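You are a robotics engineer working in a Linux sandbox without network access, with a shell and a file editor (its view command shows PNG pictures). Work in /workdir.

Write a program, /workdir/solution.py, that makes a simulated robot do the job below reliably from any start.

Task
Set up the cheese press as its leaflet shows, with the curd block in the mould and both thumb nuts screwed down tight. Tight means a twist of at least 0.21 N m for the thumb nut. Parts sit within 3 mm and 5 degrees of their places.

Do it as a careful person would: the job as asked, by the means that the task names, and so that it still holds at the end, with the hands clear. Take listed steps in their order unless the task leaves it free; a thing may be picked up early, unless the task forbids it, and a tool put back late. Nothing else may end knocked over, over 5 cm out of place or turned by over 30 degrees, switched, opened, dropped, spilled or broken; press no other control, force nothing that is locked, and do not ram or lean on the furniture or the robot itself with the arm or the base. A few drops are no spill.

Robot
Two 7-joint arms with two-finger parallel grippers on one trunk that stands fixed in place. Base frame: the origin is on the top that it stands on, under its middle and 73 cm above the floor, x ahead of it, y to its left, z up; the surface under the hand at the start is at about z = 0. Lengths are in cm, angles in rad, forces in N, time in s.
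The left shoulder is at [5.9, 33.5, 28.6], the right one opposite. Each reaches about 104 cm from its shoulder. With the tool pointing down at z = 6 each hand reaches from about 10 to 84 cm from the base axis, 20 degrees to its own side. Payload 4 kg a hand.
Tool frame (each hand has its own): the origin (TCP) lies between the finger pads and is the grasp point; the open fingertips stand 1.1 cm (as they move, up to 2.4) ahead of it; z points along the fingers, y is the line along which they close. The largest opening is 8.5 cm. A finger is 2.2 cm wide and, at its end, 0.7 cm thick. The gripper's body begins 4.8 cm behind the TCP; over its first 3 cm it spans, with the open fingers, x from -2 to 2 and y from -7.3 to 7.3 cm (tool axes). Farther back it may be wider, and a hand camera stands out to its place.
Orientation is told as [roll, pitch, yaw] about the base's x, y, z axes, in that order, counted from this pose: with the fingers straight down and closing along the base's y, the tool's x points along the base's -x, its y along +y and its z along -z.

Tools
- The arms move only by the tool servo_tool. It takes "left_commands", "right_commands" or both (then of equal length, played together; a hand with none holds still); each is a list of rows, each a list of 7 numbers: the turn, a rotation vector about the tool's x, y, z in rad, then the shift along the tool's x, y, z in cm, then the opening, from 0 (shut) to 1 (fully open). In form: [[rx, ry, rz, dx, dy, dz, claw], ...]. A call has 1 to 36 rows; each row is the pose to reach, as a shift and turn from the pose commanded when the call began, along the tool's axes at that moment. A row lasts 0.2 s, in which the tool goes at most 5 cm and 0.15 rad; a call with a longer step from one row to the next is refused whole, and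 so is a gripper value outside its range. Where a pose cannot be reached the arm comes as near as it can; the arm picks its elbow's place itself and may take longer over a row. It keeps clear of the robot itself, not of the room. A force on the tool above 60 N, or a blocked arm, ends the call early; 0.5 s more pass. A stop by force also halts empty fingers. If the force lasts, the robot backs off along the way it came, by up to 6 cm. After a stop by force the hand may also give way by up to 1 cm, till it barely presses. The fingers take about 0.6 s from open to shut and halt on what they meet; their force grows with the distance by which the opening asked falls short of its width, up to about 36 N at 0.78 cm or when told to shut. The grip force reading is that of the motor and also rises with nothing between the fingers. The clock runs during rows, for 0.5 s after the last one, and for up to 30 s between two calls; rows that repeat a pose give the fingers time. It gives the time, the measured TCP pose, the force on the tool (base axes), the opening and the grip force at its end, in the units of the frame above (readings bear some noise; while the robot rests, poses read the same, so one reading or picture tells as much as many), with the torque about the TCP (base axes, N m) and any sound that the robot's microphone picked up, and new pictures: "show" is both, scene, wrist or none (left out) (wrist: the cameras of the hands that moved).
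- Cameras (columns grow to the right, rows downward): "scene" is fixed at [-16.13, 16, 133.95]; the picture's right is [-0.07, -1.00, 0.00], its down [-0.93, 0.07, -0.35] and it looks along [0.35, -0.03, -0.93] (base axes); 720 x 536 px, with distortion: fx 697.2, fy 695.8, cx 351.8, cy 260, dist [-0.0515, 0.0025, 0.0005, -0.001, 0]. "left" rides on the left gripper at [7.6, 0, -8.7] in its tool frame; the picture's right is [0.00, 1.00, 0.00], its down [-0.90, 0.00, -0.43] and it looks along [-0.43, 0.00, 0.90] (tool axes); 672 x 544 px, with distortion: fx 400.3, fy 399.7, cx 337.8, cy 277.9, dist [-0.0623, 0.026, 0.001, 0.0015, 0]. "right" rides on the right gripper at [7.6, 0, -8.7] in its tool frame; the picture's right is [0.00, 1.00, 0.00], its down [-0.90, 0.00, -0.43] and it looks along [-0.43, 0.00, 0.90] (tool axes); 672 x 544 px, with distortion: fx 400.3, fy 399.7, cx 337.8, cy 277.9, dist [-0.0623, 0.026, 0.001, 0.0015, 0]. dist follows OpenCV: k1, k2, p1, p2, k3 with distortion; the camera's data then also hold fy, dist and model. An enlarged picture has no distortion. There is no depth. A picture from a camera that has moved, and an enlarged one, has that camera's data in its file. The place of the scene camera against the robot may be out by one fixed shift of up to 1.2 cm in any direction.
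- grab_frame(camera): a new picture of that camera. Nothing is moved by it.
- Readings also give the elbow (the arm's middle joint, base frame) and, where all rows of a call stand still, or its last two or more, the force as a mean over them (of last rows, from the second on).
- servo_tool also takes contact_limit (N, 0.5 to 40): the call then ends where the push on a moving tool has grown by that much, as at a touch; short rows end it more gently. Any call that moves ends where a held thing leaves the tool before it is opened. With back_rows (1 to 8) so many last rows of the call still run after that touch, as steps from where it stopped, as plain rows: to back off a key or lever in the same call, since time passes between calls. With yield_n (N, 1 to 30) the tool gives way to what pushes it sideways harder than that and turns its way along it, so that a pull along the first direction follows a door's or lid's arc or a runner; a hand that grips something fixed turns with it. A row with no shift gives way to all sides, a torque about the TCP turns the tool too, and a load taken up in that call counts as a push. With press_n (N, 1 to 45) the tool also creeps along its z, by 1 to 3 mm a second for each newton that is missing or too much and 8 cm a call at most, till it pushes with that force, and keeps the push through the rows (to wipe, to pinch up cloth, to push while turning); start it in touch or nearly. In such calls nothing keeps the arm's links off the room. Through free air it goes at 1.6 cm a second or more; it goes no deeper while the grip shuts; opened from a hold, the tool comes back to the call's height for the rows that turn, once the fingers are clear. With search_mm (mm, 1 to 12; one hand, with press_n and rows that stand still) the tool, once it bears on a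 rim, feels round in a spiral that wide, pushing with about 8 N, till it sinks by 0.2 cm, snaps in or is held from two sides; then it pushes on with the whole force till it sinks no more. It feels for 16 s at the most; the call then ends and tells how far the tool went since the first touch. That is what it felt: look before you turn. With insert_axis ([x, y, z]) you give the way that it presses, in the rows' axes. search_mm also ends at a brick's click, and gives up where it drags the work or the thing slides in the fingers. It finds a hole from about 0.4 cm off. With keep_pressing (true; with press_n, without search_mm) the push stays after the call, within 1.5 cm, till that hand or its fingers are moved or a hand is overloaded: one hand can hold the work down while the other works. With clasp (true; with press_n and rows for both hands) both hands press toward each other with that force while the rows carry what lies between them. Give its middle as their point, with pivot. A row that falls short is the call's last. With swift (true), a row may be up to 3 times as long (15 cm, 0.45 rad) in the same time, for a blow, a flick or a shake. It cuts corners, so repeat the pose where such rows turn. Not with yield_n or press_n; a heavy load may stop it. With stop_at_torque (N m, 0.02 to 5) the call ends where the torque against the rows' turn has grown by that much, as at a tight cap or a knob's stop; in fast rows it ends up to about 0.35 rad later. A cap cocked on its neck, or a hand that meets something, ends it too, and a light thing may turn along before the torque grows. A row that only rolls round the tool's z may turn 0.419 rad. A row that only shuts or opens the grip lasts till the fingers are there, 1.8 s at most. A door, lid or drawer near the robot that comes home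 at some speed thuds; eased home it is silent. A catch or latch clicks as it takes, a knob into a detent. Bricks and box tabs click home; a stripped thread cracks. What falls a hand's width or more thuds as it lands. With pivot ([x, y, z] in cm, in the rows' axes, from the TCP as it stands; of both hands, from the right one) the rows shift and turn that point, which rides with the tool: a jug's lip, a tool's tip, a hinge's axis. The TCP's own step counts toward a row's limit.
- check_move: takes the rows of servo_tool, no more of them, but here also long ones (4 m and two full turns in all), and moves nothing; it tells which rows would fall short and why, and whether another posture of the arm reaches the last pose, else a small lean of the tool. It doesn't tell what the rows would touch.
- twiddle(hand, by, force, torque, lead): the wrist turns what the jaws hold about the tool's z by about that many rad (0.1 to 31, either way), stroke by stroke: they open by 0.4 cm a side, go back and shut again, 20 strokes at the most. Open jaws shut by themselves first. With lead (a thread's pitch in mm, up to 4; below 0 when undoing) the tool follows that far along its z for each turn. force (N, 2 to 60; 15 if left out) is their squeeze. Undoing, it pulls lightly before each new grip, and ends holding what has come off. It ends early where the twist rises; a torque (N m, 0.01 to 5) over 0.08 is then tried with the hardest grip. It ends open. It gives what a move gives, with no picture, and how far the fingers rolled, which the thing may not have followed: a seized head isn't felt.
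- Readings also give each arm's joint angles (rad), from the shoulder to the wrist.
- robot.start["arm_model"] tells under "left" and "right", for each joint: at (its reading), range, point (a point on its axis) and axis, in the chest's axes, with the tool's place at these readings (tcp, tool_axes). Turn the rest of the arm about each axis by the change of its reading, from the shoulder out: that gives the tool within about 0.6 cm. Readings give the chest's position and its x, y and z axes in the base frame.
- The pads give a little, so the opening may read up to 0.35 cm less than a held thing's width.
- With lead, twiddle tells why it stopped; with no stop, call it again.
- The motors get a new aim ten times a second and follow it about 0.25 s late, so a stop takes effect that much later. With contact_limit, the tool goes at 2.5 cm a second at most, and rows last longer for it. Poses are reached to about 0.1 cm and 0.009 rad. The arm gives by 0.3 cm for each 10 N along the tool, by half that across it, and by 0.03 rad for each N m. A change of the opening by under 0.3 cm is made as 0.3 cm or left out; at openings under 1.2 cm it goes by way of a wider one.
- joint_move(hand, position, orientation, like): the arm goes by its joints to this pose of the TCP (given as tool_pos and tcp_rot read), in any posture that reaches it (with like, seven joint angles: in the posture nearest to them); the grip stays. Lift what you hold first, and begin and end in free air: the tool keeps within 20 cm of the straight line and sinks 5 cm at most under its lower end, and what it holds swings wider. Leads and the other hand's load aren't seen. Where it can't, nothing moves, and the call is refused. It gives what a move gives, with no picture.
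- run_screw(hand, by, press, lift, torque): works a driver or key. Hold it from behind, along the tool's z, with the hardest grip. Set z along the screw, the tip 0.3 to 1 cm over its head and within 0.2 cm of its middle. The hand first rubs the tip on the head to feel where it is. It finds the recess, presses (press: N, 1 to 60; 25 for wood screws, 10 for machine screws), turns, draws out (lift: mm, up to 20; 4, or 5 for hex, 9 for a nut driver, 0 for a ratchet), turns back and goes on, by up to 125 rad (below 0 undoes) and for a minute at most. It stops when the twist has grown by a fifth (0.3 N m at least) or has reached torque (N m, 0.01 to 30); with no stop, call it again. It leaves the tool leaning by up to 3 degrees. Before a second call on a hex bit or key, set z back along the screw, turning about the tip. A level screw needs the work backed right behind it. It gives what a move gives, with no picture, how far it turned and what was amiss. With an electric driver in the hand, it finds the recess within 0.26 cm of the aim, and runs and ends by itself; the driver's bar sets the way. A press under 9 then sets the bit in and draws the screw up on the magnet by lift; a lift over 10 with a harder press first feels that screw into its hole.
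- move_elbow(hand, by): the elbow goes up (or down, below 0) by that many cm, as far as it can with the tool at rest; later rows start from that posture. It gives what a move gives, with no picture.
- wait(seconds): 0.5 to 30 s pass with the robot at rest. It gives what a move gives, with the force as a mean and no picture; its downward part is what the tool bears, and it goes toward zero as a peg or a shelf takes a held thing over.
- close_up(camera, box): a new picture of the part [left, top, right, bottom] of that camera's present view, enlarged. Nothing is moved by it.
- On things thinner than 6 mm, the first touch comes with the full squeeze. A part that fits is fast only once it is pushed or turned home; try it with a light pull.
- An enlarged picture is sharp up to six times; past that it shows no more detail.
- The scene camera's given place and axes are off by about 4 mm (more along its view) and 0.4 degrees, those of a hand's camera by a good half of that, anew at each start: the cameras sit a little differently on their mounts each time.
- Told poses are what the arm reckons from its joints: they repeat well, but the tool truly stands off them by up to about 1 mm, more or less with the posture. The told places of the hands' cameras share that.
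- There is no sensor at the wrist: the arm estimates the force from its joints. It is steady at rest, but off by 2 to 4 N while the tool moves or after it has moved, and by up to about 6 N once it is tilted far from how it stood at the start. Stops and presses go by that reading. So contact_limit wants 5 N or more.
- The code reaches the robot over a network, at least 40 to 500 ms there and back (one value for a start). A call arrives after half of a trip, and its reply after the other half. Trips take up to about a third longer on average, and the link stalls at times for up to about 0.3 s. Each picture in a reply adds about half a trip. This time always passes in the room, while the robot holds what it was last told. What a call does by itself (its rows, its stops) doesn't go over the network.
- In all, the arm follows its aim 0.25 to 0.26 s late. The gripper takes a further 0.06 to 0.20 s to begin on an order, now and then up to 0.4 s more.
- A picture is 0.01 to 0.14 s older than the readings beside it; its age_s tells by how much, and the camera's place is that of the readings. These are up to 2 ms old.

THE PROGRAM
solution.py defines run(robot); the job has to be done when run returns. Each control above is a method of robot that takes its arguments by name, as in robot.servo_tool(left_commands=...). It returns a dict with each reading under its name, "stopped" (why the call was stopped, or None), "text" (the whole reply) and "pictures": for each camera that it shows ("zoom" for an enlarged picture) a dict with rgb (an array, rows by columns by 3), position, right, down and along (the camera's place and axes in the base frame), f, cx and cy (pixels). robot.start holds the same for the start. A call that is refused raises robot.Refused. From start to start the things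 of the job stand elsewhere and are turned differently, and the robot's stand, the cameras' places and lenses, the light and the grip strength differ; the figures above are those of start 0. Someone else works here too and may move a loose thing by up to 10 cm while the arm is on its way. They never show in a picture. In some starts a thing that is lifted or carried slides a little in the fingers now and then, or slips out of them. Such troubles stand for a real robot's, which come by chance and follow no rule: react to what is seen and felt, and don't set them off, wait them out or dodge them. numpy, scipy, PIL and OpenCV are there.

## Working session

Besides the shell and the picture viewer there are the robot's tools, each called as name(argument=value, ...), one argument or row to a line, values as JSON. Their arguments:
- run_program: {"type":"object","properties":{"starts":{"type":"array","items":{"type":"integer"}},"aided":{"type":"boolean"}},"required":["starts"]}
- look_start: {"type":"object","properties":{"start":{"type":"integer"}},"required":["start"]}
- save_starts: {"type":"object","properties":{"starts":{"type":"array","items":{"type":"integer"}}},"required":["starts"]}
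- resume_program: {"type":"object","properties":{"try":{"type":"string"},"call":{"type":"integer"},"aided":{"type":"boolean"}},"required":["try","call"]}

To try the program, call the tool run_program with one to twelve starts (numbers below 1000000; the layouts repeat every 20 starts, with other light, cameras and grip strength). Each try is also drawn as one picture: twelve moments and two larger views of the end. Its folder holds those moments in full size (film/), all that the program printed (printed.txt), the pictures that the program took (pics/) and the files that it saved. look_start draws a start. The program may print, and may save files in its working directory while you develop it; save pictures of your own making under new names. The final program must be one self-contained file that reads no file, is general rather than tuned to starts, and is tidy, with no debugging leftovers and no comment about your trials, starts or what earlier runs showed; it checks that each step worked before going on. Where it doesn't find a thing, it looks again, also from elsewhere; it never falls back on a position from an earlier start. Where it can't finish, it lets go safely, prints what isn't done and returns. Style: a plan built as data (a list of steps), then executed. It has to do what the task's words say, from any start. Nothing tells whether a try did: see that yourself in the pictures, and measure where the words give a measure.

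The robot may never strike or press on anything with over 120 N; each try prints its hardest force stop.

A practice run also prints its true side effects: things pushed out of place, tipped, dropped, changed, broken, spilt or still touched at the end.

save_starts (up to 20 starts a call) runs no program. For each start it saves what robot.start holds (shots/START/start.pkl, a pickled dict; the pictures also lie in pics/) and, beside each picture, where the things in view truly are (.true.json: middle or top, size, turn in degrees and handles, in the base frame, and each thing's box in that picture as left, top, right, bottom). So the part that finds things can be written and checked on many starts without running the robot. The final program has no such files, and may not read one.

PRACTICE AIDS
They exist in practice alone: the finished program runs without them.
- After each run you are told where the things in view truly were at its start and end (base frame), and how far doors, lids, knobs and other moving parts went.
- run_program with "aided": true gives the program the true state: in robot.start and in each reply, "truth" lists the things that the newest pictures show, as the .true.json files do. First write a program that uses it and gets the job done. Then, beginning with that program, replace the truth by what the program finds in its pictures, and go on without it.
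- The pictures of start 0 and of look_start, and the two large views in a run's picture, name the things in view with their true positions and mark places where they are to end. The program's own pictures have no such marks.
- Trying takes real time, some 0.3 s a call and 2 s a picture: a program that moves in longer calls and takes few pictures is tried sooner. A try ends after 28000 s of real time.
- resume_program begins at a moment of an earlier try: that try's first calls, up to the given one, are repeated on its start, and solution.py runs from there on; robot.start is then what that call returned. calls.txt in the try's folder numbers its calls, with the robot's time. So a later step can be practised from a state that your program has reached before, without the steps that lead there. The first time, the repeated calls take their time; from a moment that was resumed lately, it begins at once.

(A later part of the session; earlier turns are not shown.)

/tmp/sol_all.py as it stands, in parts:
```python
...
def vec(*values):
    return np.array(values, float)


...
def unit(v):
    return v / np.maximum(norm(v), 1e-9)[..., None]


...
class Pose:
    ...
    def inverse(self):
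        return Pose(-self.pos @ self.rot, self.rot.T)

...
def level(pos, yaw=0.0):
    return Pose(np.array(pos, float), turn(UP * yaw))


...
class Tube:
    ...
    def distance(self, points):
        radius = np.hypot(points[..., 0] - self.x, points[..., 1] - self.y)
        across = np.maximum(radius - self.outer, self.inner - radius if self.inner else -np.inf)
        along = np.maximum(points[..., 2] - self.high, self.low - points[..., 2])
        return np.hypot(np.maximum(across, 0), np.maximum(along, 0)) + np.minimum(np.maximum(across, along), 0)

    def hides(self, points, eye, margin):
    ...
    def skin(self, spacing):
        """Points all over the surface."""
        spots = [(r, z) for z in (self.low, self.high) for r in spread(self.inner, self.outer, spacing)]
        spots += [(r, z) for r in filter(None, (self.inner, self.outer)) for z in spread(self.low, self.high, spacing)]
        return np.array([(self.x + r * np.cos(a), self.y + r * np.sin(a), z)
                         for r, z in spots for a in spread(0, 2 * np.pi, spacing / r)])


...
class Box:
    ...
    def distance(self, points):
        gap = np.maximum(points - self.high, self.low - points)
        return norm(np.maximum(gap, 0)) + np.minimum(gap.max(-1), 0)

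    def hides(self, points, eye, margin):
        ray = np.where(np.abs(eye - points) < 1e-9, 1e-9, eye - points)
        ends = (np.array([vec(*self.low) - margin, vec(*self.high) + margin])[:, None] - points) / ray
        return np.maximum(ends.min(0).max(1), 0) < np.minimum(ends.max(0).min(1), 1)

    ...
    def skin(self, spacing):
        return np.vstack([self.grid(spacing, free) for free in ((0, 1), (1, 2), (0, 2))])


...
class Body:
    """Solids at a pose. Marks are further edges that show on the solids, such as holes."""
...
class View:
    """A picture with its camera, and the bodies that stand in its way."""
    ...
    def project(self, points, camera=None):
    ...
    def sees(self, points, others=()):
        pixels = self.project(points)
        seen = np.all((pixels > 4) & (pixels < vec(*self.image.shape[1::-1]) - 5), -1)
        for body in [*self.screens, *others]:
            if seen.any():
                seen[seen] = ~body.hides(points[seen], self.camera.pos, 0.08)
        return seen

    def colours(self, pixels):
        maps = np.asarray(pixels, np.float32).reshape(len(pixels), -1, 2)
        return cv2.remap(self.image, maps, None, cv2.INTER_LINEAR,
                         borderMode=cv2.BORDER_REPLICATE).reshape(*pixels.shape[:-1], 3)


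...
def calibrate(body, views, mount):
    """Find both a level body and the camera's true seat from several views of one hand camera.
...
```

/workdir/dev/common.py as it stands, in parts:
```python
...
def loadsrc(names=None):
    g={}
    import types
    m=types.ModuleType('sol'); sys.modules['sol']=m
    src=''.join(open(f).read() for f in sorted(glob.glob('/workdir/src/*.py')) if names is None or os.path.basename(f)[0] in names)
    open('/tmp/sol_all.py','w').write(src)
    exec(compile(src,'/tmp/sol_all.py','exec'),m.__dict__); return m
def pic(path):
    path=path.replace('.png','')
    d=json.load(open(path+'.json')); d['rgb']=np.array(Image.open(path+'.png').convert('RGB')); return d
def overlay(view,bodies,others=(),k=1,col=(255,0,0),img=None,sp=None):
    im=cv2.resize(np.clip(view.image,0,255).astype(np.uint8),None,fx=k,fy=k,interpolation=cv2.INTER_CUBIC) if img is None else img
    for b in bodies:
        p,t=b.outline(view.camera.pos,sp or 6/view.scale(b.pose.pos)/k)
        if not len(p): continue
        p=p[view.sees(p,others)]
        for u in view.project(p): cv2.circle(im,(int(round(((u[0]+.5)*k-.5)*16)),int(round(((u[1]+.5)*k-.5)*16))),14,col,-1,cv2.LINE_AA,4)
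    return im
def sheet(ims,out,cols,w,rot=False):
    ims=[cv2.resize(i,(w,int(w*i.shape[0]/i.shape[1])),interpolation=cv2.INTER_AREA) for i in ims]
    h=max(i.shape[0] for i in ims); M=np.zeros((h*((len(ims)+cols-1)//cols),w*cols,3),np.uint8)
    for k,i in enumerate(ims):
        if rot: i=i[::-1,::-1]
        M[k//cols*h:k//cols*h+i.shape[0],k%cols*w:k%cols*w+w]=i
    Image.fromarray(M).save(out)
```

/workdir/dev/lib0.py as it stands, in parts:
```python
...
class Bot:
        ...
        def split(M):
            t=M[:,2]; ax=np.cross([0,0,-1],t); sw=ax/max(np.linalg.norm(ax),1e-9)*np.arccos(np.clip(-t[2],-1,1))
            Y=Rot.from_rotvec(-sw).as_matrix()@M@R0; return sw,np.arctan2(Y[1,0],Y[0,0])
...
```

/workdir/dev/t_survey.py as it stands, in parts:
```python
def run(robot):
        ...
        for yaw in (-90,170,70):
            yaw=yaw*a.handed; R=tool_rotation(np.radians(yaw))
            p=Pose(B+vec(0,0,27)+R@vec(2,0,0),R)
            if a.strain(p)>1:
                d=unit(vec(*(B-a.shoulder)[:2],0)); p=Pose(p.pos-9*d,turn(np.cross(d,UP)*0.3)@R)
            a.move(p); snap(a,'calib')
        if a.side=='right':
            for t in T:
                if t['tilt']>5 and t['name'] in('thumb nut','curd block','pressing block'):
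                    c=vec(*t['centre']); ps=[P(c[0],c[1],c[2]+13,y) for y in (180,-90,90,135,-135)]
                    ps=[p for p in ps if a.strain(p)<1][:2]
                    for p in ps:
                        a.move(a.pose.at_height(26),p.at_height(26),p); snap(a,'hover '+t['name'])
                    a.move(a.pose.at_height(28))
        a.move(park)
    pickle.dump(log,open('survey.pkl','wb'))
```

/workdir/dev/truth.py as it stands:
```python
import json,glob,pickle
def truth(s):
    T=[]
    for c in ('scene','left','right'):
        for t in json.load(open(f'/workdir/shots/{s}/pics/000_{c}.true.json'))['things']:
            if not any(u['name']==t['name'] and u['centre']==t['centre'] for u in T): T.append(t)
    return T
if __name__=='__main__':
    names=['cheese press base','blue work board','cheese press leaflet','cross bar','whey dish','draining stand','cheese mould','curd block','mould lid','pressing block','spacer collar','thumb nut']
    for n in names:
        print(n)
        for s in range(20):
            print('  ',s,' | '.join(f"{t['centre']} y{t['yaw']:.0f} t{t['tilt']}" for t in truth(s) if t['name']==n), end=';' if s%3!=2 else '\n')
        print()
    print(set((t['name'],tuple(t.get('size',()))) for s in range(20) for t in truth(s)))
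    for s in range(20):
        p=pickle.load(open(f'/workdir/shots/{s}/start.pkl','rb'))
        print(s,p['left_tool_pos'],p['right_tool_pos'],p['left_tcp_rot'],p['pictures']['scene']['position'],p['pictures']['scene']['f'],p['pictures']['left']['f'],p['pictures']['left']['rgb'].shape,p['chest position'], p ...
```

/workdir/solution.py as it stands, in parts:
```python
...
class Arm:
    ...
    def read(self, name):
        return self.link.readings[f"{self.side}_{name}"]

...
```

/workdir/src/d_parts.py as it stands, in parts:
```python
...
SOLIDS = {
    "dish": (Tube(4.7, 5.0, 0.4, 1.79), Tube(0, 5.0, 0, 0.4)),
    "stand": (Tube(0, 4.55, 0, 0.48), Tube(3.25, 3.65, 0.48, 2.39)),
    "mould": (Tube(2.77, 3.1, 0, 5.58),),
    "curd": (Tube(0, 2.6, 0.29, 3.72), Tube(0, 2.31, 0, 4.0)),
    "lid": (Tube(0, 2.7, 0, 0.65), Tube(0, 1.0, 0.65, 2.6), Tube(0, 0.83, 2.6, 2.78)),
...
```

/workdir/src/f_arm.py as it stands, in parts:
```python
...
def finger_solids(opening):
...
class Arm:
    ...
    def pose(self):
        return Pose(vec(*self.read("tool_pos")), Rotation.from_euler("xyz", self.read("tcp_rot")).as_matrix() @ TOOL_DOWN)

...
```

View /workdir/dev/m0.png

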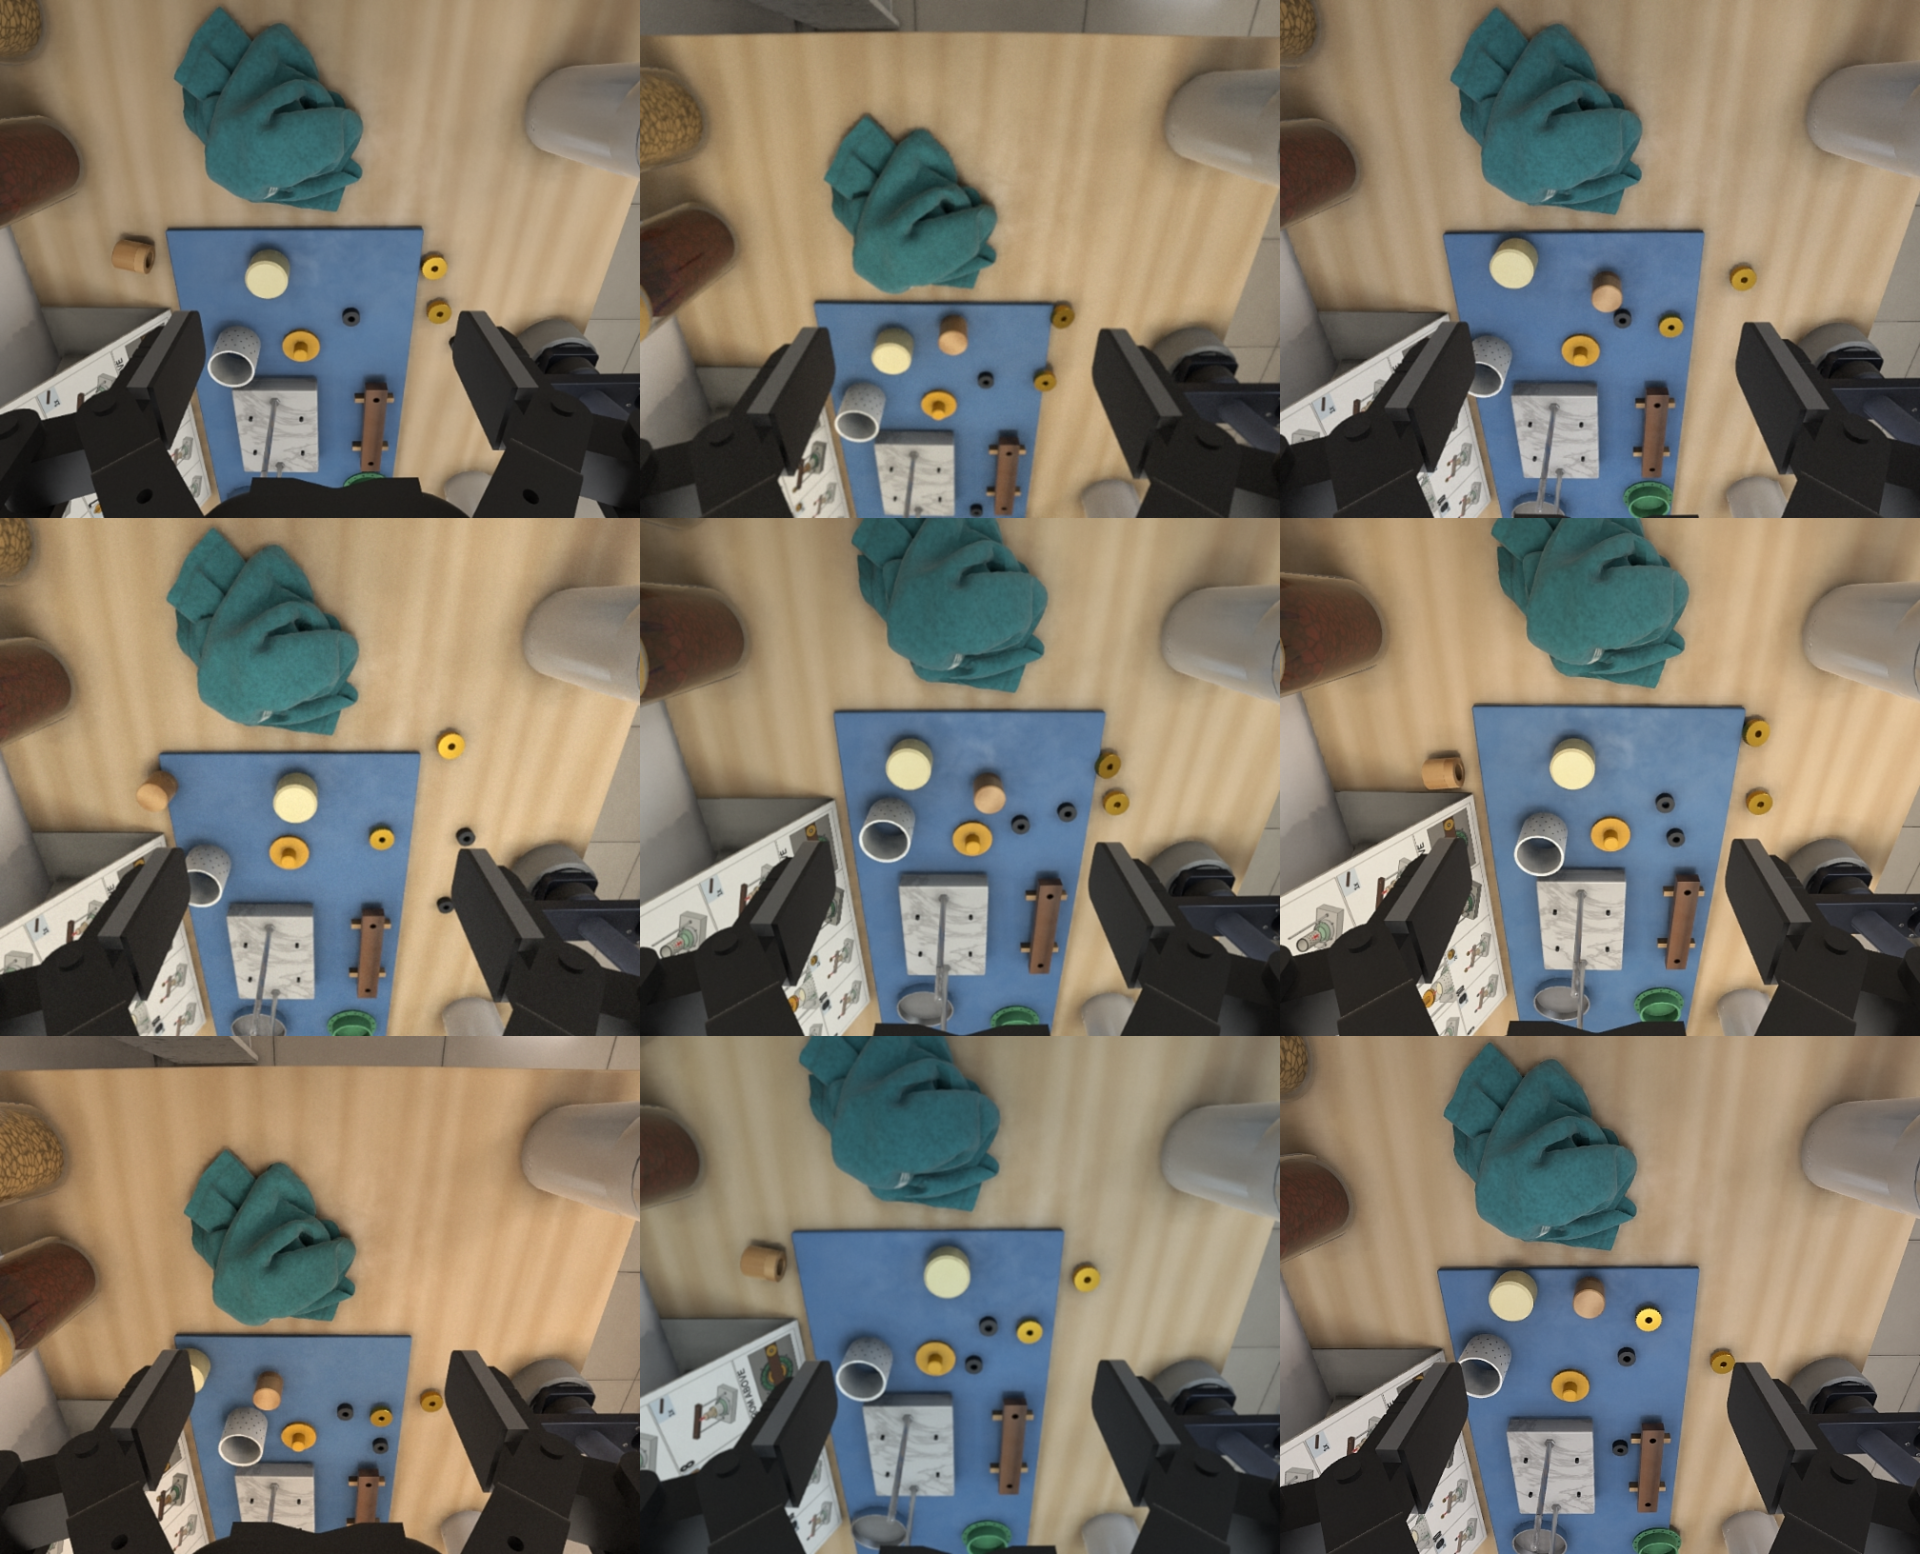

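```bash
cd /workdir; cat > dev/data.py <<'E'
import sys; sys.path.insert(0,'/workdir/dev')
from common import *
from truth import truth
NAMES={'whey dish':'dish','draining stand':'stand','cheese mould':'mould','curd block':'curd','mould lid':'lid','pressing block':'block','cross bar':'bar','spacer collar':'collar','thumb nut':'nut'}
def views(S,d,skip0=True):
    out=[]
    for f in sorted(glob.glob(d+'/pics/*_left.png')+glob.glob(d+'/pics/*_right.png'),key=os.path.basename):
        if skip0 and os.path.basename(f).startswith('000_'): continue
        p=pic(f); v=S.View(p); v.side='left' if 'left' in f else 'right'; v.file=f; v.pic=p
        M=S.Pose(S.vec(7.6,0,-8.7),S.Rotation.from_matrix(np.array([[0,1,0],[-.9,0,-.43],[-.43,0,.9]]).T).as_matrix())
        v.tool=v.told@M.inverse(); v.screens=[S.Body(S.finger_solids(8.5),v.tool)]; out.append(v)
    return out
RUNS=[(s,f'/workdir/runs/013_start{s}') for s in range(20,30)]+[(1,'/workdir/runs/012_start1'),(16,'/workdir/runs/012_start16')]+[(int(d.split('start')[1]),d) for d in sorted(glob.glob('/workdir/runs/01[45]_start*'))]
def parts(s): return [(NAMES[t['name']],t) for t in truth(s%20) if t['name'] in NAMES]
def basepos(s):
    c=[t for n,t in parts(s) if n=='bar'][0]['centre']; return np.array([c[0]+15,c[1],1.0])
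E
python - <<'E'
import sys; sys.path.insert(0,'/workdir/dev')
from data import *
S=loadsrc('abcdf')
for s in range(0,20,3):
    p=pickle.load(open(f'/workdir/shots/{s}/start.pkl','rb'))
    for h in('left','right'):
        T=S.Pose(S.vec(*p[h+'_tool_pos']),S.Rotation.from_euler('xyz',p[h+'_tcp_rot']).as_matrix()@S.TOOL_DOWN); v=S.View(p['pictures'][h]); M=T.inverse()@v.told
        print(s,h,M.pos.round(2),M.rot[:,2].round(3),v.focal,v.middle,end=' | ')
    print()
from collections import defaultdict
C=defaultdict(list)
for s,d in RUNS:
    V=views(S,d); B=basepos(s); base=S.Body(S.BASE,S.level(B))
    for v in V:
        def add(n,pts,oth):
            k=v.sees(pts,oth)
            if k.sum()>3: C[n].append((s,v.side,np.median(v.colours(v.project(pts[k])),0),np.median(v.image.reshape(-1,3)[::37].mean(1))))
        for n,t in parts(s):
            if t['tilt']>3: continue
            b=S.Body(S.SOLIDS[n],S.level(np.array([*t['centre'][:2],t['foot_top_z'][0]])))
            pts=b.skin(.4); pts=pts[~b.hides(pts,v.camera.pos,-.02)]; add(n,pts,[base])
        g=np.stack(np.meshgrid(np.arange(-5,5.),np.arange(-5,5.),[3.0]),-1).reshape(-1,3); add('marble',g+B,[])
        g=np.stack(np.meshgrid(np.arange(-18,12.),np.arange(-30,30.),[0.0]),-1).reshape(-1,3); add('board',g+B,[base])
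        g=np.stack(np.meshgrid(np.arange(-28,-21.),np.arange(-30,50.),[-1.0]),-1).reshape(-1,3); add('table',g+B,[base])
for n,L in C.items():
    c=np.log(np.array([l[2] for l in L])+8); m=np.array([l[3] for l in L])
    f=np.c_[c[:,0]-c[:,1],c[:,2]-c[:,1],c.mean(1)-np.log(m+8)]
    print(f'{n:7}',len(L),np.median([l[2] for l in L],0).round(),'r-g',np.percentile(f[:,0],[2,50,98]).round(2),'b-g',np.percentile(f[:,1],[2,50,98]).round(2),'lum',np.percentile(f[:,2],[2,50,98]).round(2))
E
```

```text
0 left [ 7.67  0.08 -8.69] [-0.431 -0.001  0.902] [400.3 399.7] [337.8 277.9] | 0 right [ 7.58  0.03 -8.73] [-0.431  0.     0.902] [400.3 399.7] [337.8 277.9] | 
3 left [ 7.54 -0.14 -8.72] [-0.43  -0.     0.903] [400.3 399.7] [337.8 277.9] | 3 right [ 7.56 -0.06 -8.78] [-0.429 -0.001  0.903] [400.3 399.7] [337.8 277.9] | 
6 left [ 7.5  -0.07 -8.72] [-0.43  -0.001  0.903] [400.3 399.7] [337.8 277.9] | 6 right [ 7.54 -0.06 -8.74] [-0.431 -0.002  0.903] [400.3 399.7] [337.8 277.9] | 
9 left [ 7.61  0.08 -8.69] [-0.431 -0.002  0.903] [400.3 399.7] [337.8 277.9] | 9 right [ 7.58  0.04 -8.72] [-0.43  -0.002  0.903] [400.3 399.7] [337.8 277.9] | 
12 left [ 7.52  0.09 -8.67] [-0.432 -0.001  0.902] [400.3 399.7] [337.8 277.9] | 12 right [ 7.53  0.03 -8.77] [-0.431 -0.     0.902] [400.3 399.7] [337.8 277.9] | 
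15 left [ 7.47  0.09 -8.7 ] [-0.431 -0.     0.902] [400.3 399.7] [337.8 277.9] | 15 right [ 7.52  0.03 -8.74] [-0.431 -0.     0.902] [400.3 399.7] [337.8 277.9] | 
18 left [ 7.65 -0.06 -8.71] [-0.43   0.001  0.903] [400.3 399.7] [337.8 277.9] | 18 right [ 7.64 -0.04 -8.76] [-0.431  0.001  0.902] [400.3 399.7] [337.8 277.9] | 
dish    106 [121. 119. 120.] r-g [-0.24  0.01  0.07] b-g [-0.06 -0.    0.22] lum [-0.52  0.04  0.62]
stand   91 [ 65. 101.  75.] r-g [-0.52 -0.4  -0.18] b-g [-0.37 -0.25  0.01] lum [-0.67 -0.35 -0.2 ]
mould   122 [111. 112. 114.] r-g [-0.1  -0.01  0.05] b-g [-0.07  0.01  0.1 ] lum [-0.22 -0.04  0.1 ]
lid     120 [174. 130.  53.] r-g [0.16 0.28 0.34] b-g [-1.01 -0.83 -0.35] lum [-0.3  -0.08  0.17]
bar     120 [95. 78. 68.] r-g [0.11 0.19 0.27] b-g [-0.21 -0.13 -0.07] lum [-0.51 -0.35 -0.18]
collar  181 [59. 62. 64.] r-g [-0.2  -0.03  0.14] b-g [-0.19  0.03  0.21] lum [-0.96 -0.59 -0.2 ]
marble  120 [174. 171. 165.] r-g [-0.04  0.03  0.08] b-g [-0.09 -0.04  0.01] lum [0.18 0.33 0.53]
board   130 [ 84. 107. 132.] r-g [-0.3  -0.22 -0.15] b-g [0.14 0.19 0.26] lum [-0.18 -0.11  0.05]
table   124 [187. 161. 127.] r-g [0.07 0.15 0.2 ] b-g [-0.29 -0.24 -0.17] lum [0.18 0.27 0.37]
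curd    93 [135. 128. 109.] r-g [-0.06  0.05  0.12] b-g [-0.27 -0.18  0.08] lum [-0.29  0.08  0.33]
nut     117 [159. 125.  48.] r-g [-0.02  0.21  0.32] b-g [-1.   -0.85 -0.2 ] lum [-0.57 -0.19  0.56]
block   68 [98. 84. 70.] r-g [-0.01  0.15  0.24] b-g [-0.3  -0.15 -0.01] lum [-0.75 -0.3  -0.1 ]
```

```bash
cd /workdir; cat > dev/colstat.py <<'E'
import sys; sys.path.insert(0,'/workdir/dev')
from data import *
S=loadsrc('abcdf')
from collections import defaultdict
C=defaultdict(list)
def feat(c,m): c=np.log(c+8); return np.c_[c[:,0]-c[:,1],c[:,2]-c[:,1],c.mean(1)-np.log(m+8)]
for s,d in RUNS:
    V=views(S,d); B=basepos(s); base=S.Body(S.BASE,S.level(B)); cast={}
    for h in('left','right'):
        W=[v for v in V if v.side==h]; _,m=S.calibrate(base,W,np.zeros(6))
        g=np.stack(np.meshgrid(np.arange(-5,5.),np.arange(-5,5.),[3.0]),-1).reshape(-1,3)+B
        cast[h]=np.median(np.vstack([feat(v.colours(v.project(g[v.sees(g)])),1) for v in W if v.sees(g).any()]),0)*(1,1,0)
    for v in V:
        med=np.median(v.image.reshape(-1,3)[::37].mean(1))
        def add(n,pts,oth):
            k=v.sees(pts,oth)
            if k.sum()>3: C[n].append(feat(v.colours(v.project(pts[k])),med)-cast[v.side])
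        for n,t in parts(s):
            if t['tilt']>3: continue
            b=S.Body(S.SOLIDS[n],S.level(np.array([*t['centre'][:2],t['foot_top_z'][0]])))
            if np.degrees(np.arccos(S.unit(v.camera.pos-b.pose.pos)[2]))>45: continue
            pts=b.skin(.3); pts=pts[~b.hides(pts,v.camera.pos,-.02)]; top=b.distance(pts+[0,0,.05])>.03; add(n,pts[top],[base]); add(n+'_side',pts[~top],[base])
        g=np.stack(np.meshgrid(np.arange(-5,5.),np.arange(-5,5.),[3.0]),-1).reshape(-1,3); add('marble',g+B,[])
        g=np.stack(np.meshgrid(np.arange(-18,12.),np.arange(-30,30.),[0.0]),-1).reshape(-1,3); add('board',g+B,[base])
        g=np.stack(np.meshgrid(np.arange(-28,-21.),np.arange(-30,20.),[-1.0]),-1).reshape(-1,3); add('table',g+B,[base])
for n,L in C.items():
    f=np.vstack(L); P=[10,25,50,75,90]
    print(f'{n:11}',len(L),'r-g',np.percentile(f[:,0],P).round(2),'b-g',np.percentile(f[:,1],P).round(2),'lum',np.percentile(f[:,2],P).round(2))
E
time python dev/colstat.py
```

```text
dish        84 r-g [-0.02 -0.01 -0.01  0.    0.01] b-g [-0.    0.01  0.02  0.03  0.05] lum [-0.04  0.04  0.15  0.31  0.55]
dish_side   88 r-g [-0.3  -0.22 -0.04 -0.01  0.  ] b-g [0.02 0.03 0.07 0.24 0.29] lum [-0.53 -0.42 -0.21  0.    0.24]
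stand       59 r-g [-0.48 -0.46 -0.41 -0.35 -0.32] b-g [-0.29 -0.28 -0.24 -0.21 -0.18] lum [-0.45 -0.34 -0.24 -0.17 -0.1 ]
stand_side  59 r-g [-0.58 -0.53 -0.46 -0.39 -0.33] b-g [-0.37 -0.31 -0.27 -0.22  0.03] lum [-0.9  -0.74 -0.52 -0.34 -0.21]
marble      120 r-g [-0.01 -0.    0.    0.    0.01] b-g [-0.01 -0.    0.    0.    0.01] lum [0.11 0.23 0.32 0.4  0.46]
board       130 r-g [-0.29 -0.28 -0.25 -0.2   0.05] b-g [-0.12  0.17  0.26  0.27  0.28] lum [-0.38 -0.23 -0.12 -0.03  0.04]
table       124 r-g [0.11 0.11 0.12 0.13 0.14] b-g [-0.22 -0.21 -0.19 -0.17 -0.16] lum [0.15 0.22 0.27 0.32 0.37]
mould       96 r-g [-0.03 -0.02 -0.01 -0.    0.  ] b-g [-0.01 -0.    0.    0.02  0.03] lum [0.32 0.41 0.48 0.54 0.59]
mould_side  100 r-g [-0.09 -0.06 -0.03 -0.02 -0.01] b-g [-0.    0.02  0.04  0.08  0.12] lum [-0.48 -0.29 -0.06  0.12  0.25]
curd        50 r-g [0.02 0.03 0.04 0.05 0.05] b-g [-0.23 -0.22 -0.21 -0.2  -0.18] lum [0.28 0.34 0.44 0.47 0.5 ]
curd_side   53 r-g [-0.05 -0.01  0.02  0.03  0.05] b-g [-0.22 -0.2  -0.17 -0.08 -0.  ] lum [-0.38 -0.26 -0.13  0.01  0.21]
lid         99 r-g [0.22 0.24 0.26 0.27 0.29] b-g [-1.02 -0.94 -0.81 -0.67 -0.52] lum [-0.23 -0.12 -0.01  0.08  0.14]
lid_side    99 r-g [-0.03  0.11  0.27  0.33  0.37] b-g [-1.38 -1.1  -0.88 -0.21  0.04] lum [-0.73 -0.56 -0.37 -0.17 -0.03]
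collar_side 138 r-g [-0.23 -0.19 -0.14 -0.05  0.06] b-g [-0.06  0.08  0.17  0.22  0.25] lum [-1.44 -1.19 -0.83 -0.53 -0.35]
collar      132 r-g [-0.1  -0.05 -0.03 -0.03 -0.02] b-g [0.03 0.04 0.05 0.08 0.13] lum [-0.71 -0.61 -0.52 -0.43 -0.37]
nut         73 r-g [0.06 0.17 0.21 0.23 0.24] b-g [-0.96 -0.93 -0.85 -0.71 -0.42] lum [-0.38 -0.25 -0.07  0.15  0.38]
nut_side    74 r-g [-0.07  0.03  0.18  0.25  0.32] b-g [-1.04 -0.85 -0.58 -0.32 -0.12] lum [-0.92 -0.73 -0.46 -0.2   0.03]
bar         101 r-g [0.15 0.18 0.21 0.23 0.25] b-g [-0.17 -0.15 -0.12 -0.09 -0.06] lum [-0.46 -0.37 -0.27 -0.19 -0.13]
bar_side    101 r-g [-0.02  0.07  0.15  0.21  0.24] b-g [-0.14 -0.09 -0.01  0.07  0.14] lum [-0.98 -0.88 -0.72 -0.52 -0.36]
block       38 r-g [0.17 0.18 0.19 0.21 0.23] b-g [-0.34 -0.32 -0.29 -0.25 -0.22] lum [0.02 0.11 0.18 0.24 0.29]
block_side  43 r-g [-0.03  0.06  0.16  0.2   0.23] b-g [-0.29 -0.24 -0.16  0.    0.11] lum [-0.69 -0.56 -0.4  -0.2  -0.  ]
real	0m13.981s
user	0m13.854s
sys	0m0.181s
```

```bash
cd /workdir; sed -i "s/if t\['tilt'\]>5/if t.get('tilt',0)>5/" dev/t_survey.py; cat src/[abcdf]_*.py dev/t_survey.py > solution.py; python -c "import ast;ast.parse(open('solution.py').read())"
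```

```text
(no output)
```

run_program(
  starts=[31,35,36,38,47],
  aided=true,
)

```text
start 31: the program ran to its end; ended at 79 s after 32 calls; force stops 0; side effects: none; picture: runs/014_start31/film.png
truly, at the start (base frame, cm): whey dish middle [34.6, 32.8, 1.9], turned -94.0 degrees; draining stand middle [21.5, 34.4, 2.2], turned -171.0 degrees; cheese mould middle [40.5, -1.5, 3.8], turned -90.0 degrees; curd block middle [49.6, -14.8, 2.7], turned -64.0 degrees; mould lid middle [45.7, 9.0, 2.4], turned -88.0 degrees; pressing block middle [41.5, -11.9, 3.0], turned -44.0 degrees; cross bar middle [20.5, 14.0, 3.0], turned -90.0 degrees; spacer collar middle [10.0, 2.6, 0.6], turned 160.0 degrees; spacer collar middle [25.4, -7.3, 1.6], turned 86.0 degrees; thumb nut middle [16.1, -6.4, 1.8], turned 50.0 degrees; thumb nut middle [12.9, -21.3, 0.8], turned 15.0 degrees; lid middle [61.5, -28.0, 16.7], turned -90.0 degrees; cheese press base middle [35.5, 14.0, 10.3], turned -90.0 degrees; cheese press leaflet middle [59.5, 14.0, 13.3], turned -90.0 degrees; blue work board middle [32.0, 14.0, 1.1], turned -90.0 degrees; glass storage jar middle [61.5, -28.0, 8.2], turned -90.0 degrees
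truly, at the end (base frame, cm): whey dish middle [34.6, 32.8, 1.9], turned -94.0 degrees; draining stand middle [21.5, 34.4, 2.2], turned -171.0 degrees; cheese mould middle [40.5, -1.5, 3.8], turned -90.0 degrees; curd block middle [49.6, -14.8, 2.7], turned -64.0 degrees; mould lid middle [45.7, 9.0, 2.4], turned -88.0 degrees; pressing block middle [41.5, -11.9, 3.0], turned -44.0 degrees; cross bar middle [20.5, 14.0, 3.0], turned -90.0 degrees; spacer collar middle [10.0, 2.6, 0.6], turned 160.0 degrees; spacer collar middle [25.4, -7.3, 1.6], turned 86.0 degrees; thumb nut middle [16.1, -6.4, 1.8], turned 50.0 degrees; thumb nut middle [12.9, -21.3, 0.8], turned 15.0 degrees; teal t-shirt middle [33.8, -31.1, 3.2], its own corners (two of the hem, then the upper outer ends) [[25.9, -31.5, 0.1], [33.1, -30.7, 0.1], [38.7, -40.9, 0.1], [28.3, -23.4, 0.1]], the middle of its top edge [42.2, -33.3, 0.5], 20% lying open; red napkin middle [31.5, 64.8, 1.7], its own corners [[29.4, 75.2, 0.1], [22.2, 63.5, 0.5], [30.6, 50.4, 2.6], [41.7, 70.4, 0.1]], 35% lying open; lid middle [61.5, 56.0, 16.7], turned -90.0 degrees; lid middle [61.5, -28.0, 16.7], turned -90.0 degrees; lid middle [61.5, 71.0, 16.7], turned -90.0 degrees

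start 35: the program ran to its end; ended at 85 s after 32 calls; force stops 0; side effects: none; picture: runs/014_start35/film.png
truly, at the start (base frame, cm): whey dish middle [44.5, 34.0, 1.9], turned -90.0 degrees; draining stand middle [30.3, 37.9, 2.2], turned -50.0 degrees; cheese mould middle [48.2, -6.2, 3.8], turned -104.0 degrees; curd block middle [55.1, -15.8, 2.6], turned 13.0 degrees; mould lid middle [36.5, -1.5, 2.4], turned -90.0 degrees; pressing block middle [47.1, -16.1, 3.0], turned 137.0 degrees; cross bar middle [25.5, 14.0, 3.0], turned -90.0 degrees; spacer collar middle [26.6, -1.0, 1.6], turned -15.0 degrees; spacer collar middle [13.8, -6.1, 0.6], turned -20.0 degrees; thumb nut middle [24.2, -6.0, 1.8], turned -90.0 degrees; thumb nut middle [19.0, -17.3, 0.8], turned 64.0 degrees; cheese press base middle [40.5, 14.0, 10.3], turned -90.0 degrees; cheese press leaflet middle [64.6, 15.5, 13.3], turned -90.0 degrees; lid middle [66.5, -28.0, 16.7], turned -90.0 degrees; blue work board middle [37.0, 14.0, 1.1], turned -90.0 degrees; teal t-shirt middle [38.8, -31.1, 3.2], its own corners (two of the hem, then the upper outer ends) [[30.9, -31.5, 0.1], [38.1, -30.7, 0.1], [43.7, -40.9, 0.1], [33.3, -23.4, 0.1]], the middle of its top edge [47.2, -33.3, 0.5], 20% lying open
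truly, at the end (base frame, cm): whey dish middle [44.5, 34.0, 1.9], turned -90.0 degrees; draining stand middle [30.3, 37.9, 2.2], turned -50.0 degrees; cheese mould middle [48.2, -6.2, 3.8], turned -104.0 degrees; curd block middle [55.1, -15.8, 2.6], turned 13.0 degrees; mould lid middle [36.5, -1.5, 2.4], turned -90.0 degrees; pressing block middle [47.1, -16.1, 3.0], turned 137.0 degrees; cross bar middle [25.5, 14.0, 3.0], turned -90.0 degrees; spacer collar middle [26.6, -1.0, 1.6], turned -15.0 degrees; spacer collar middle [13.8, -6.1, 0.6], turned -20.0 degrees; thumb nut middle [24.2, -6.0, 1.8], turned -90.0 degrees; thumb nut middle [19.0, -17.3, 0.8], turned 64.0 degrees; teal t-shirt middle [38.8, -31.1, 3.2], its own corners (two of the hem, then the upper outer ends) [[30.9, -31.5, 0.1], [38.1, -30.7, 0.1], [43.7, -40.9, 0.1], [33.3, -23.4, 0.1]], the middle of its top edge [47.2, -33.3, 0.5], 20% lying open; red napkin middle [36.5, 64.8, 1.7], its own corners [[34.4, 75.2, 0.1], [27.2, 63.5, 0.5], [35.6, 50.4, 2.6], [46.7, 70.4, 0.1]], 35% lying open; lid middle [66.5, 56.0, 16.7], turned -90.0 degrees; lid middle [66.5, -28.0, 16.7], turned -90.0 degrees; lid middle [66.5, 71.0, 16.7], turned -90.0 degrees

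start 36: the program ran to its end; ended at 76 s after 32 calls; force stops 0; side effects: none; picture: runs/014_start36/film.png
truly, at the start (base frame, cm): whey dish middle [44.5, 44.0, 1.9], turned -90.0 degrees; draining stand middle [31.3, 47.2, 2.2], turned 172.0 degrees; cheese mould middle [45.5, 8.5, 3.8], turned -90.0 degrees; curd block middle [48.7, -1.5, 3.0], turned -18.0 degrees; mould lid middle [36.5, 8.5, 2.4], turned -90.0 degrees; pressing block middle [38.4, -4.7, 3.0], turned 43.0 degrees; cross bar middle [25.5, 24.0, 3.0], turned -90.0 degrees; spacer collar middle [30.7, 29.8, 1.6], turned 14.0 degrees; spacer collar middle [17.7, 2.8, 0.6], turned -26.0 degrees; thumb nut middle [30.1, 3.1, 1.8], turned -138.0 degrees; thumb nut middle [23.6, -9.9, 1.2], turned -46.0 degrees; lid middle [66.5, 66.0, 16.7], turned -90.0 degrees; teal t-shirt middle [38.8, -21.0, 3.2], its own corners (two of the hem, then the upper outer ends) [[30.9, -21.5, 0.1], [38.1, -20.7, 0.1], [43.7, -30.9, 0.1], [33.3, -13.4, 0.1]], the middle of its top edge [47.2, -23.3, 0.5], 20% lying open; cheese press base middle [40.5, 24.0, 10.3], turned -90.0 degrees; cheese press leaflet middle [64.5, 24.0, 13.3], turned -90.0 degrees; blue work board middle [37.0, 24.0, 1.1], turned -90.0 degrees
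truly, at the end (base frame, cm): whey dish middle [44.5, 44.0, 1.9], turned -90.0 degrees; draining stand middle [31.3, 47.2, 2.2], turned 172.0 degrees; cheese mould middle [45.5, 8.5, 3.8], turned -90.0 degrees; curd block middle [48.7, -1.5, 3.0], turned -18.0 degrees; mould lid middle [36.5, 8.5, 2.4], turned -90.0 degrees; pressing block middle [38.4, -4.7, 3.0], turned 43.0 degrees; cross bar middle [25.5, 24.0, 3.0], turned -90.0 degrees; spacer collar middle [30.7, 29.8, 1.6], turned 14.0 degrees; spacer collar middle [17.7, 2.8, 0.6], turned -26.0 degrees; thumb nut middle [30.1, 3.1, 1.8], turned -138.0 degrees; thumb nut middle [23.6, -9.9, 1.2], turned -46.0 degrees; teal t-shirt middle [38.8, -21.0, 3.2], its own corners (two of the hem, then the upper outer ends) [[30.9, -21.5, 0.1], [38.1, -20.7, 0.1], [43.7, -30.9, 0.1], [33.3, -13.4, 0.1]], the middle of its top edge [47.2, -23.3, 0.5], 20% lying open; red napkin middle [36.5, 74.8, 1.7], its own corners [[34.4, 85.2, 0.1], [27.1, 73.6, 0.5], [35.6, 60.4, 2.6], [46.7, 80.4, 0.1]], 35% lying open; lid middle [66.5, 66.0, 16.7], turned -90.0 degrees

start 38: the program ran to its end; ended at 68 s after 27 calls; force stops 0; side effects: none; picture: runs/014_start38/film.png
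truly, at the start (base frame, cm): whey dish middle [47.3, 38.8, 1.9], turned 78.0 degrees; draining stand middle [30.5, 46.8, 2.2], turned -5.0 degrees; cheese mould middle [47.9, 3.8, 3.8], turned -69.0 degrees; curd block middle [53.0, -13.5, 3.0], turned -4.0 degrees; mould lid middle [37.1, 0.4, 2.4], turned -54.0 degrees; pressing block middle [46.2, -11.0, 3.0], turned -105.0 degrees; cross bar middle [25.5, 19.0, 3.0], turned -90.0 degrees; spacer collar middle [26.1, 6.1, 1.6], turned 35.0 degrees; spacer collar middle [29.5, -1.5, 1.6], turned -90.0 degrees; thumb nut middle [24.2, -1.0, 1.8], turned -90.0 degrees; thumb nut middle [19.3, -16.9, 0.8], turned 121.0 degrees; cheese press leaflet middle [64.9, 18.7, 13.3], turned -90.0 degrees; cheese press base middle [40.5, 19.0, 10.3], turned -90.0 degrees; lid middle [66.5, 61.0, 16.7], turned -90.0 degrees; blue work board middle [37.0, 19.0, 1.1], turned -90.0 degrees; teal t-shirt middle [38.8, -26.0, 3.2], its own corners (two of the hem, then the upper outer ends) [[30.9, -26.5, 0.1], [38.1, -25.7, 0.1], [43.7, -35.9, 0.1], [33.3, -18.4, 0.1]], the middle of its top edge [47.2, -28.3, 0.5], 20% lying open
truly, at the end (base frame, cm): whey dish middle [47.3, 38.8, 1.9], turned 78.0 degrees; draining stand middle [30.5, 46.8, 2.2], turned -5.0 degrees; cheese mould middle [47.9, 3.8, 3.8], turned -69.0 degrees; curd block middle [53.0, -13.5, 3.0], turned -4.0 degrees; mould lid middle [37.1, 0.4, 2.4], turned -54.0 degrees; pressing block middle [46.2, -11.0, 3.0], turned -105.0 degrees; cross bar middle [25.5, 19.0, 3.0], turned -90.0 degrees; spacer collar middle [26.1, 6.1, 1.6], turned 35.0 degrees; spacer collar middle [29.5, -1.5, 1.6], turned -90.0 degrees; thumb nut middle [24.2, -1.0, 1.8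], turned -90.0 degrees; thumb nut middle [19.3, -16.9, 0.8], turned 121.0 degrees; teal t-shirt middle [38.8, -26.0, 3.2], its own corners (two of the hem, then the upper outer ends) [[30.9, -26.5, 0.1], [38.1, -25.7, 0.1], [43.7, -35.9, 0.1], [33.3, -18.4, 0.1]], the middle of its top edge [47.2, -28.3, 0.5], 20% lying open; red napkin middle [36.5, 69.8, 1.7], its own corners [[34.4, 80.2, 0.1], [27.1, 68.6, 0.5], [35.6, 55.4, 2.6], [46.7, 75.4, 0.1]], 35% lying open; lid middle [66.5, -23.0, 16.7], turned -90.0 degrees

start 47: the program ran to its end; ended at 85 s after 32 calls; force stops 0; side effects: none; picture: runs/014_start47/film.png
truly, at the start (base frame, cm): whey dish middle [47.7, 29.6, 1.9], turned -10.0 degrees; draining stand middle [28.5, 33.0, 2.2], turned -108.0 degrees; cheese mould middle [45.5, -6.5, 3.8], turned -90.0 degrees; curd block middle [34.6, -19.6, 3.0], turned -12.0 degrees; mould lid middle [36.5, -6.5, 2.4], turned -90.0 degrees; pressing block middle [56.8, -20.4, 1.9], turned 78.0 degrees; cross bar middle [25.5, 9.0, 3.0], turned -90.0 degrees; spacer collar middle [31.3, -5.5, 1.6], turned -94.0 degrees; spacer collar middle [29.5, -11.5, 1.6], turned -90.0 degrees; thumb nut middle [24.2, -11.0, 1.8], turned -90.0 degrees; lid middle [66.5, -33.0, 16.7], turned -90.0 degrees; cheese press base middle [40.5, 9.0, 10.3], turned -90.0 degrees; teal t-shirt middle [38.8, -36.0, 3.2], its own corners (two of the hem, then the upper outer ends) [[30.9, -36.5, 0.1], [38.1, -35.7, 0.1], [43.7, -45.9, 0.1], [33.3, -28.4, 0.1]], the middle of its top edge [47.2, -38.3, 0.5], 20% lying open; glass storage jar middle [66.5, -33.0, 8.2], turned -90.0 degrees; blue work board middle [37.0, 9.0, 1.1], turned -90.0 degrees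; cheese press leaflet middle [64.5, 9.0, 13.3], turned -90.0 degrees
truly, at the end (base frame, cm): whey dish middle [47.7, 29.6, 1.9], turned -10.0 degrees; draining stand middle [28.5, 33.0, 2.2], turned -108.0 degrees; cheese mould middle [45.5, -6.5, 3.8], turned -90.0 degrees; curd block middle [34.6, -19.6, 3.0], turned -12.0 degrees; mould lid middle [36.5, -6.5, 2.4], turned -90.0 degrees; pressing block middle [56.8, -20.4, 1.9], turned 78.0 degrees; cross bar middle [25.5, 9.0, 3.0], turned -90.0 degrees; spacer collar middle [31.3, -5.5, 1.6], turned -94.0 degrees; spacer collar middle [29.5, -11.5, 1.6], turned -90.0 degrees; thumb nut middle [24.2, -11.0, 1.8], turned -90.0 degrees; thumb nut middle [17.4, -17.9, 0.8], turned -117.0 degrees; teal t-shirt middle [38.8, -36.0, 3.2], its own corners (two of the hem, then the upper outer ends) [[30.9, -36.5, 0.1], [38.1, -35.7, 0.1], [43.7, -45.9, 0.1], [33.3, -28.4, 0.1]], the middle of its top edge [47.2, -38.3, 0.5], 20% lying open; red napkin middle [36.5, 59.8, 1.7], its own corners [[34.4, 70.2, 0.1], [27.1, 58.6, 0.5], [35.6, 45.4, 2.6], [46.7, 65.4, 0.1]], 35% lying open; lid middle [66.5, -33.0, 16.7], turned -90.0 degrees; lid middle [66.5, -48.0, 16.7], turned -90.0 degrees
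```

```bash
cd /workdir; python - <<'E'
import sys; sys.path.insert(0,'/workdir/dev')
from data import *
S=loadsrc('abcdf')
ims=[]
for s in (31,35,36,47):
    log=pickle.load(open(f'runs/014_start{s}/survey.pkl','rb'))
    for l in log:
        if l['tag'].startswith('hover'):
            v=S.View(l['pic']); b=S.Body(S.finger_solids(l['w']),S.Pose(l['pos'],l['rot']))
            ims.append(overlay(v,[b]) if s==31 else l['pic']['rgb'])
sheet(ims,'dev/m0.png',4,480)
E
```

```text
(no output)
```

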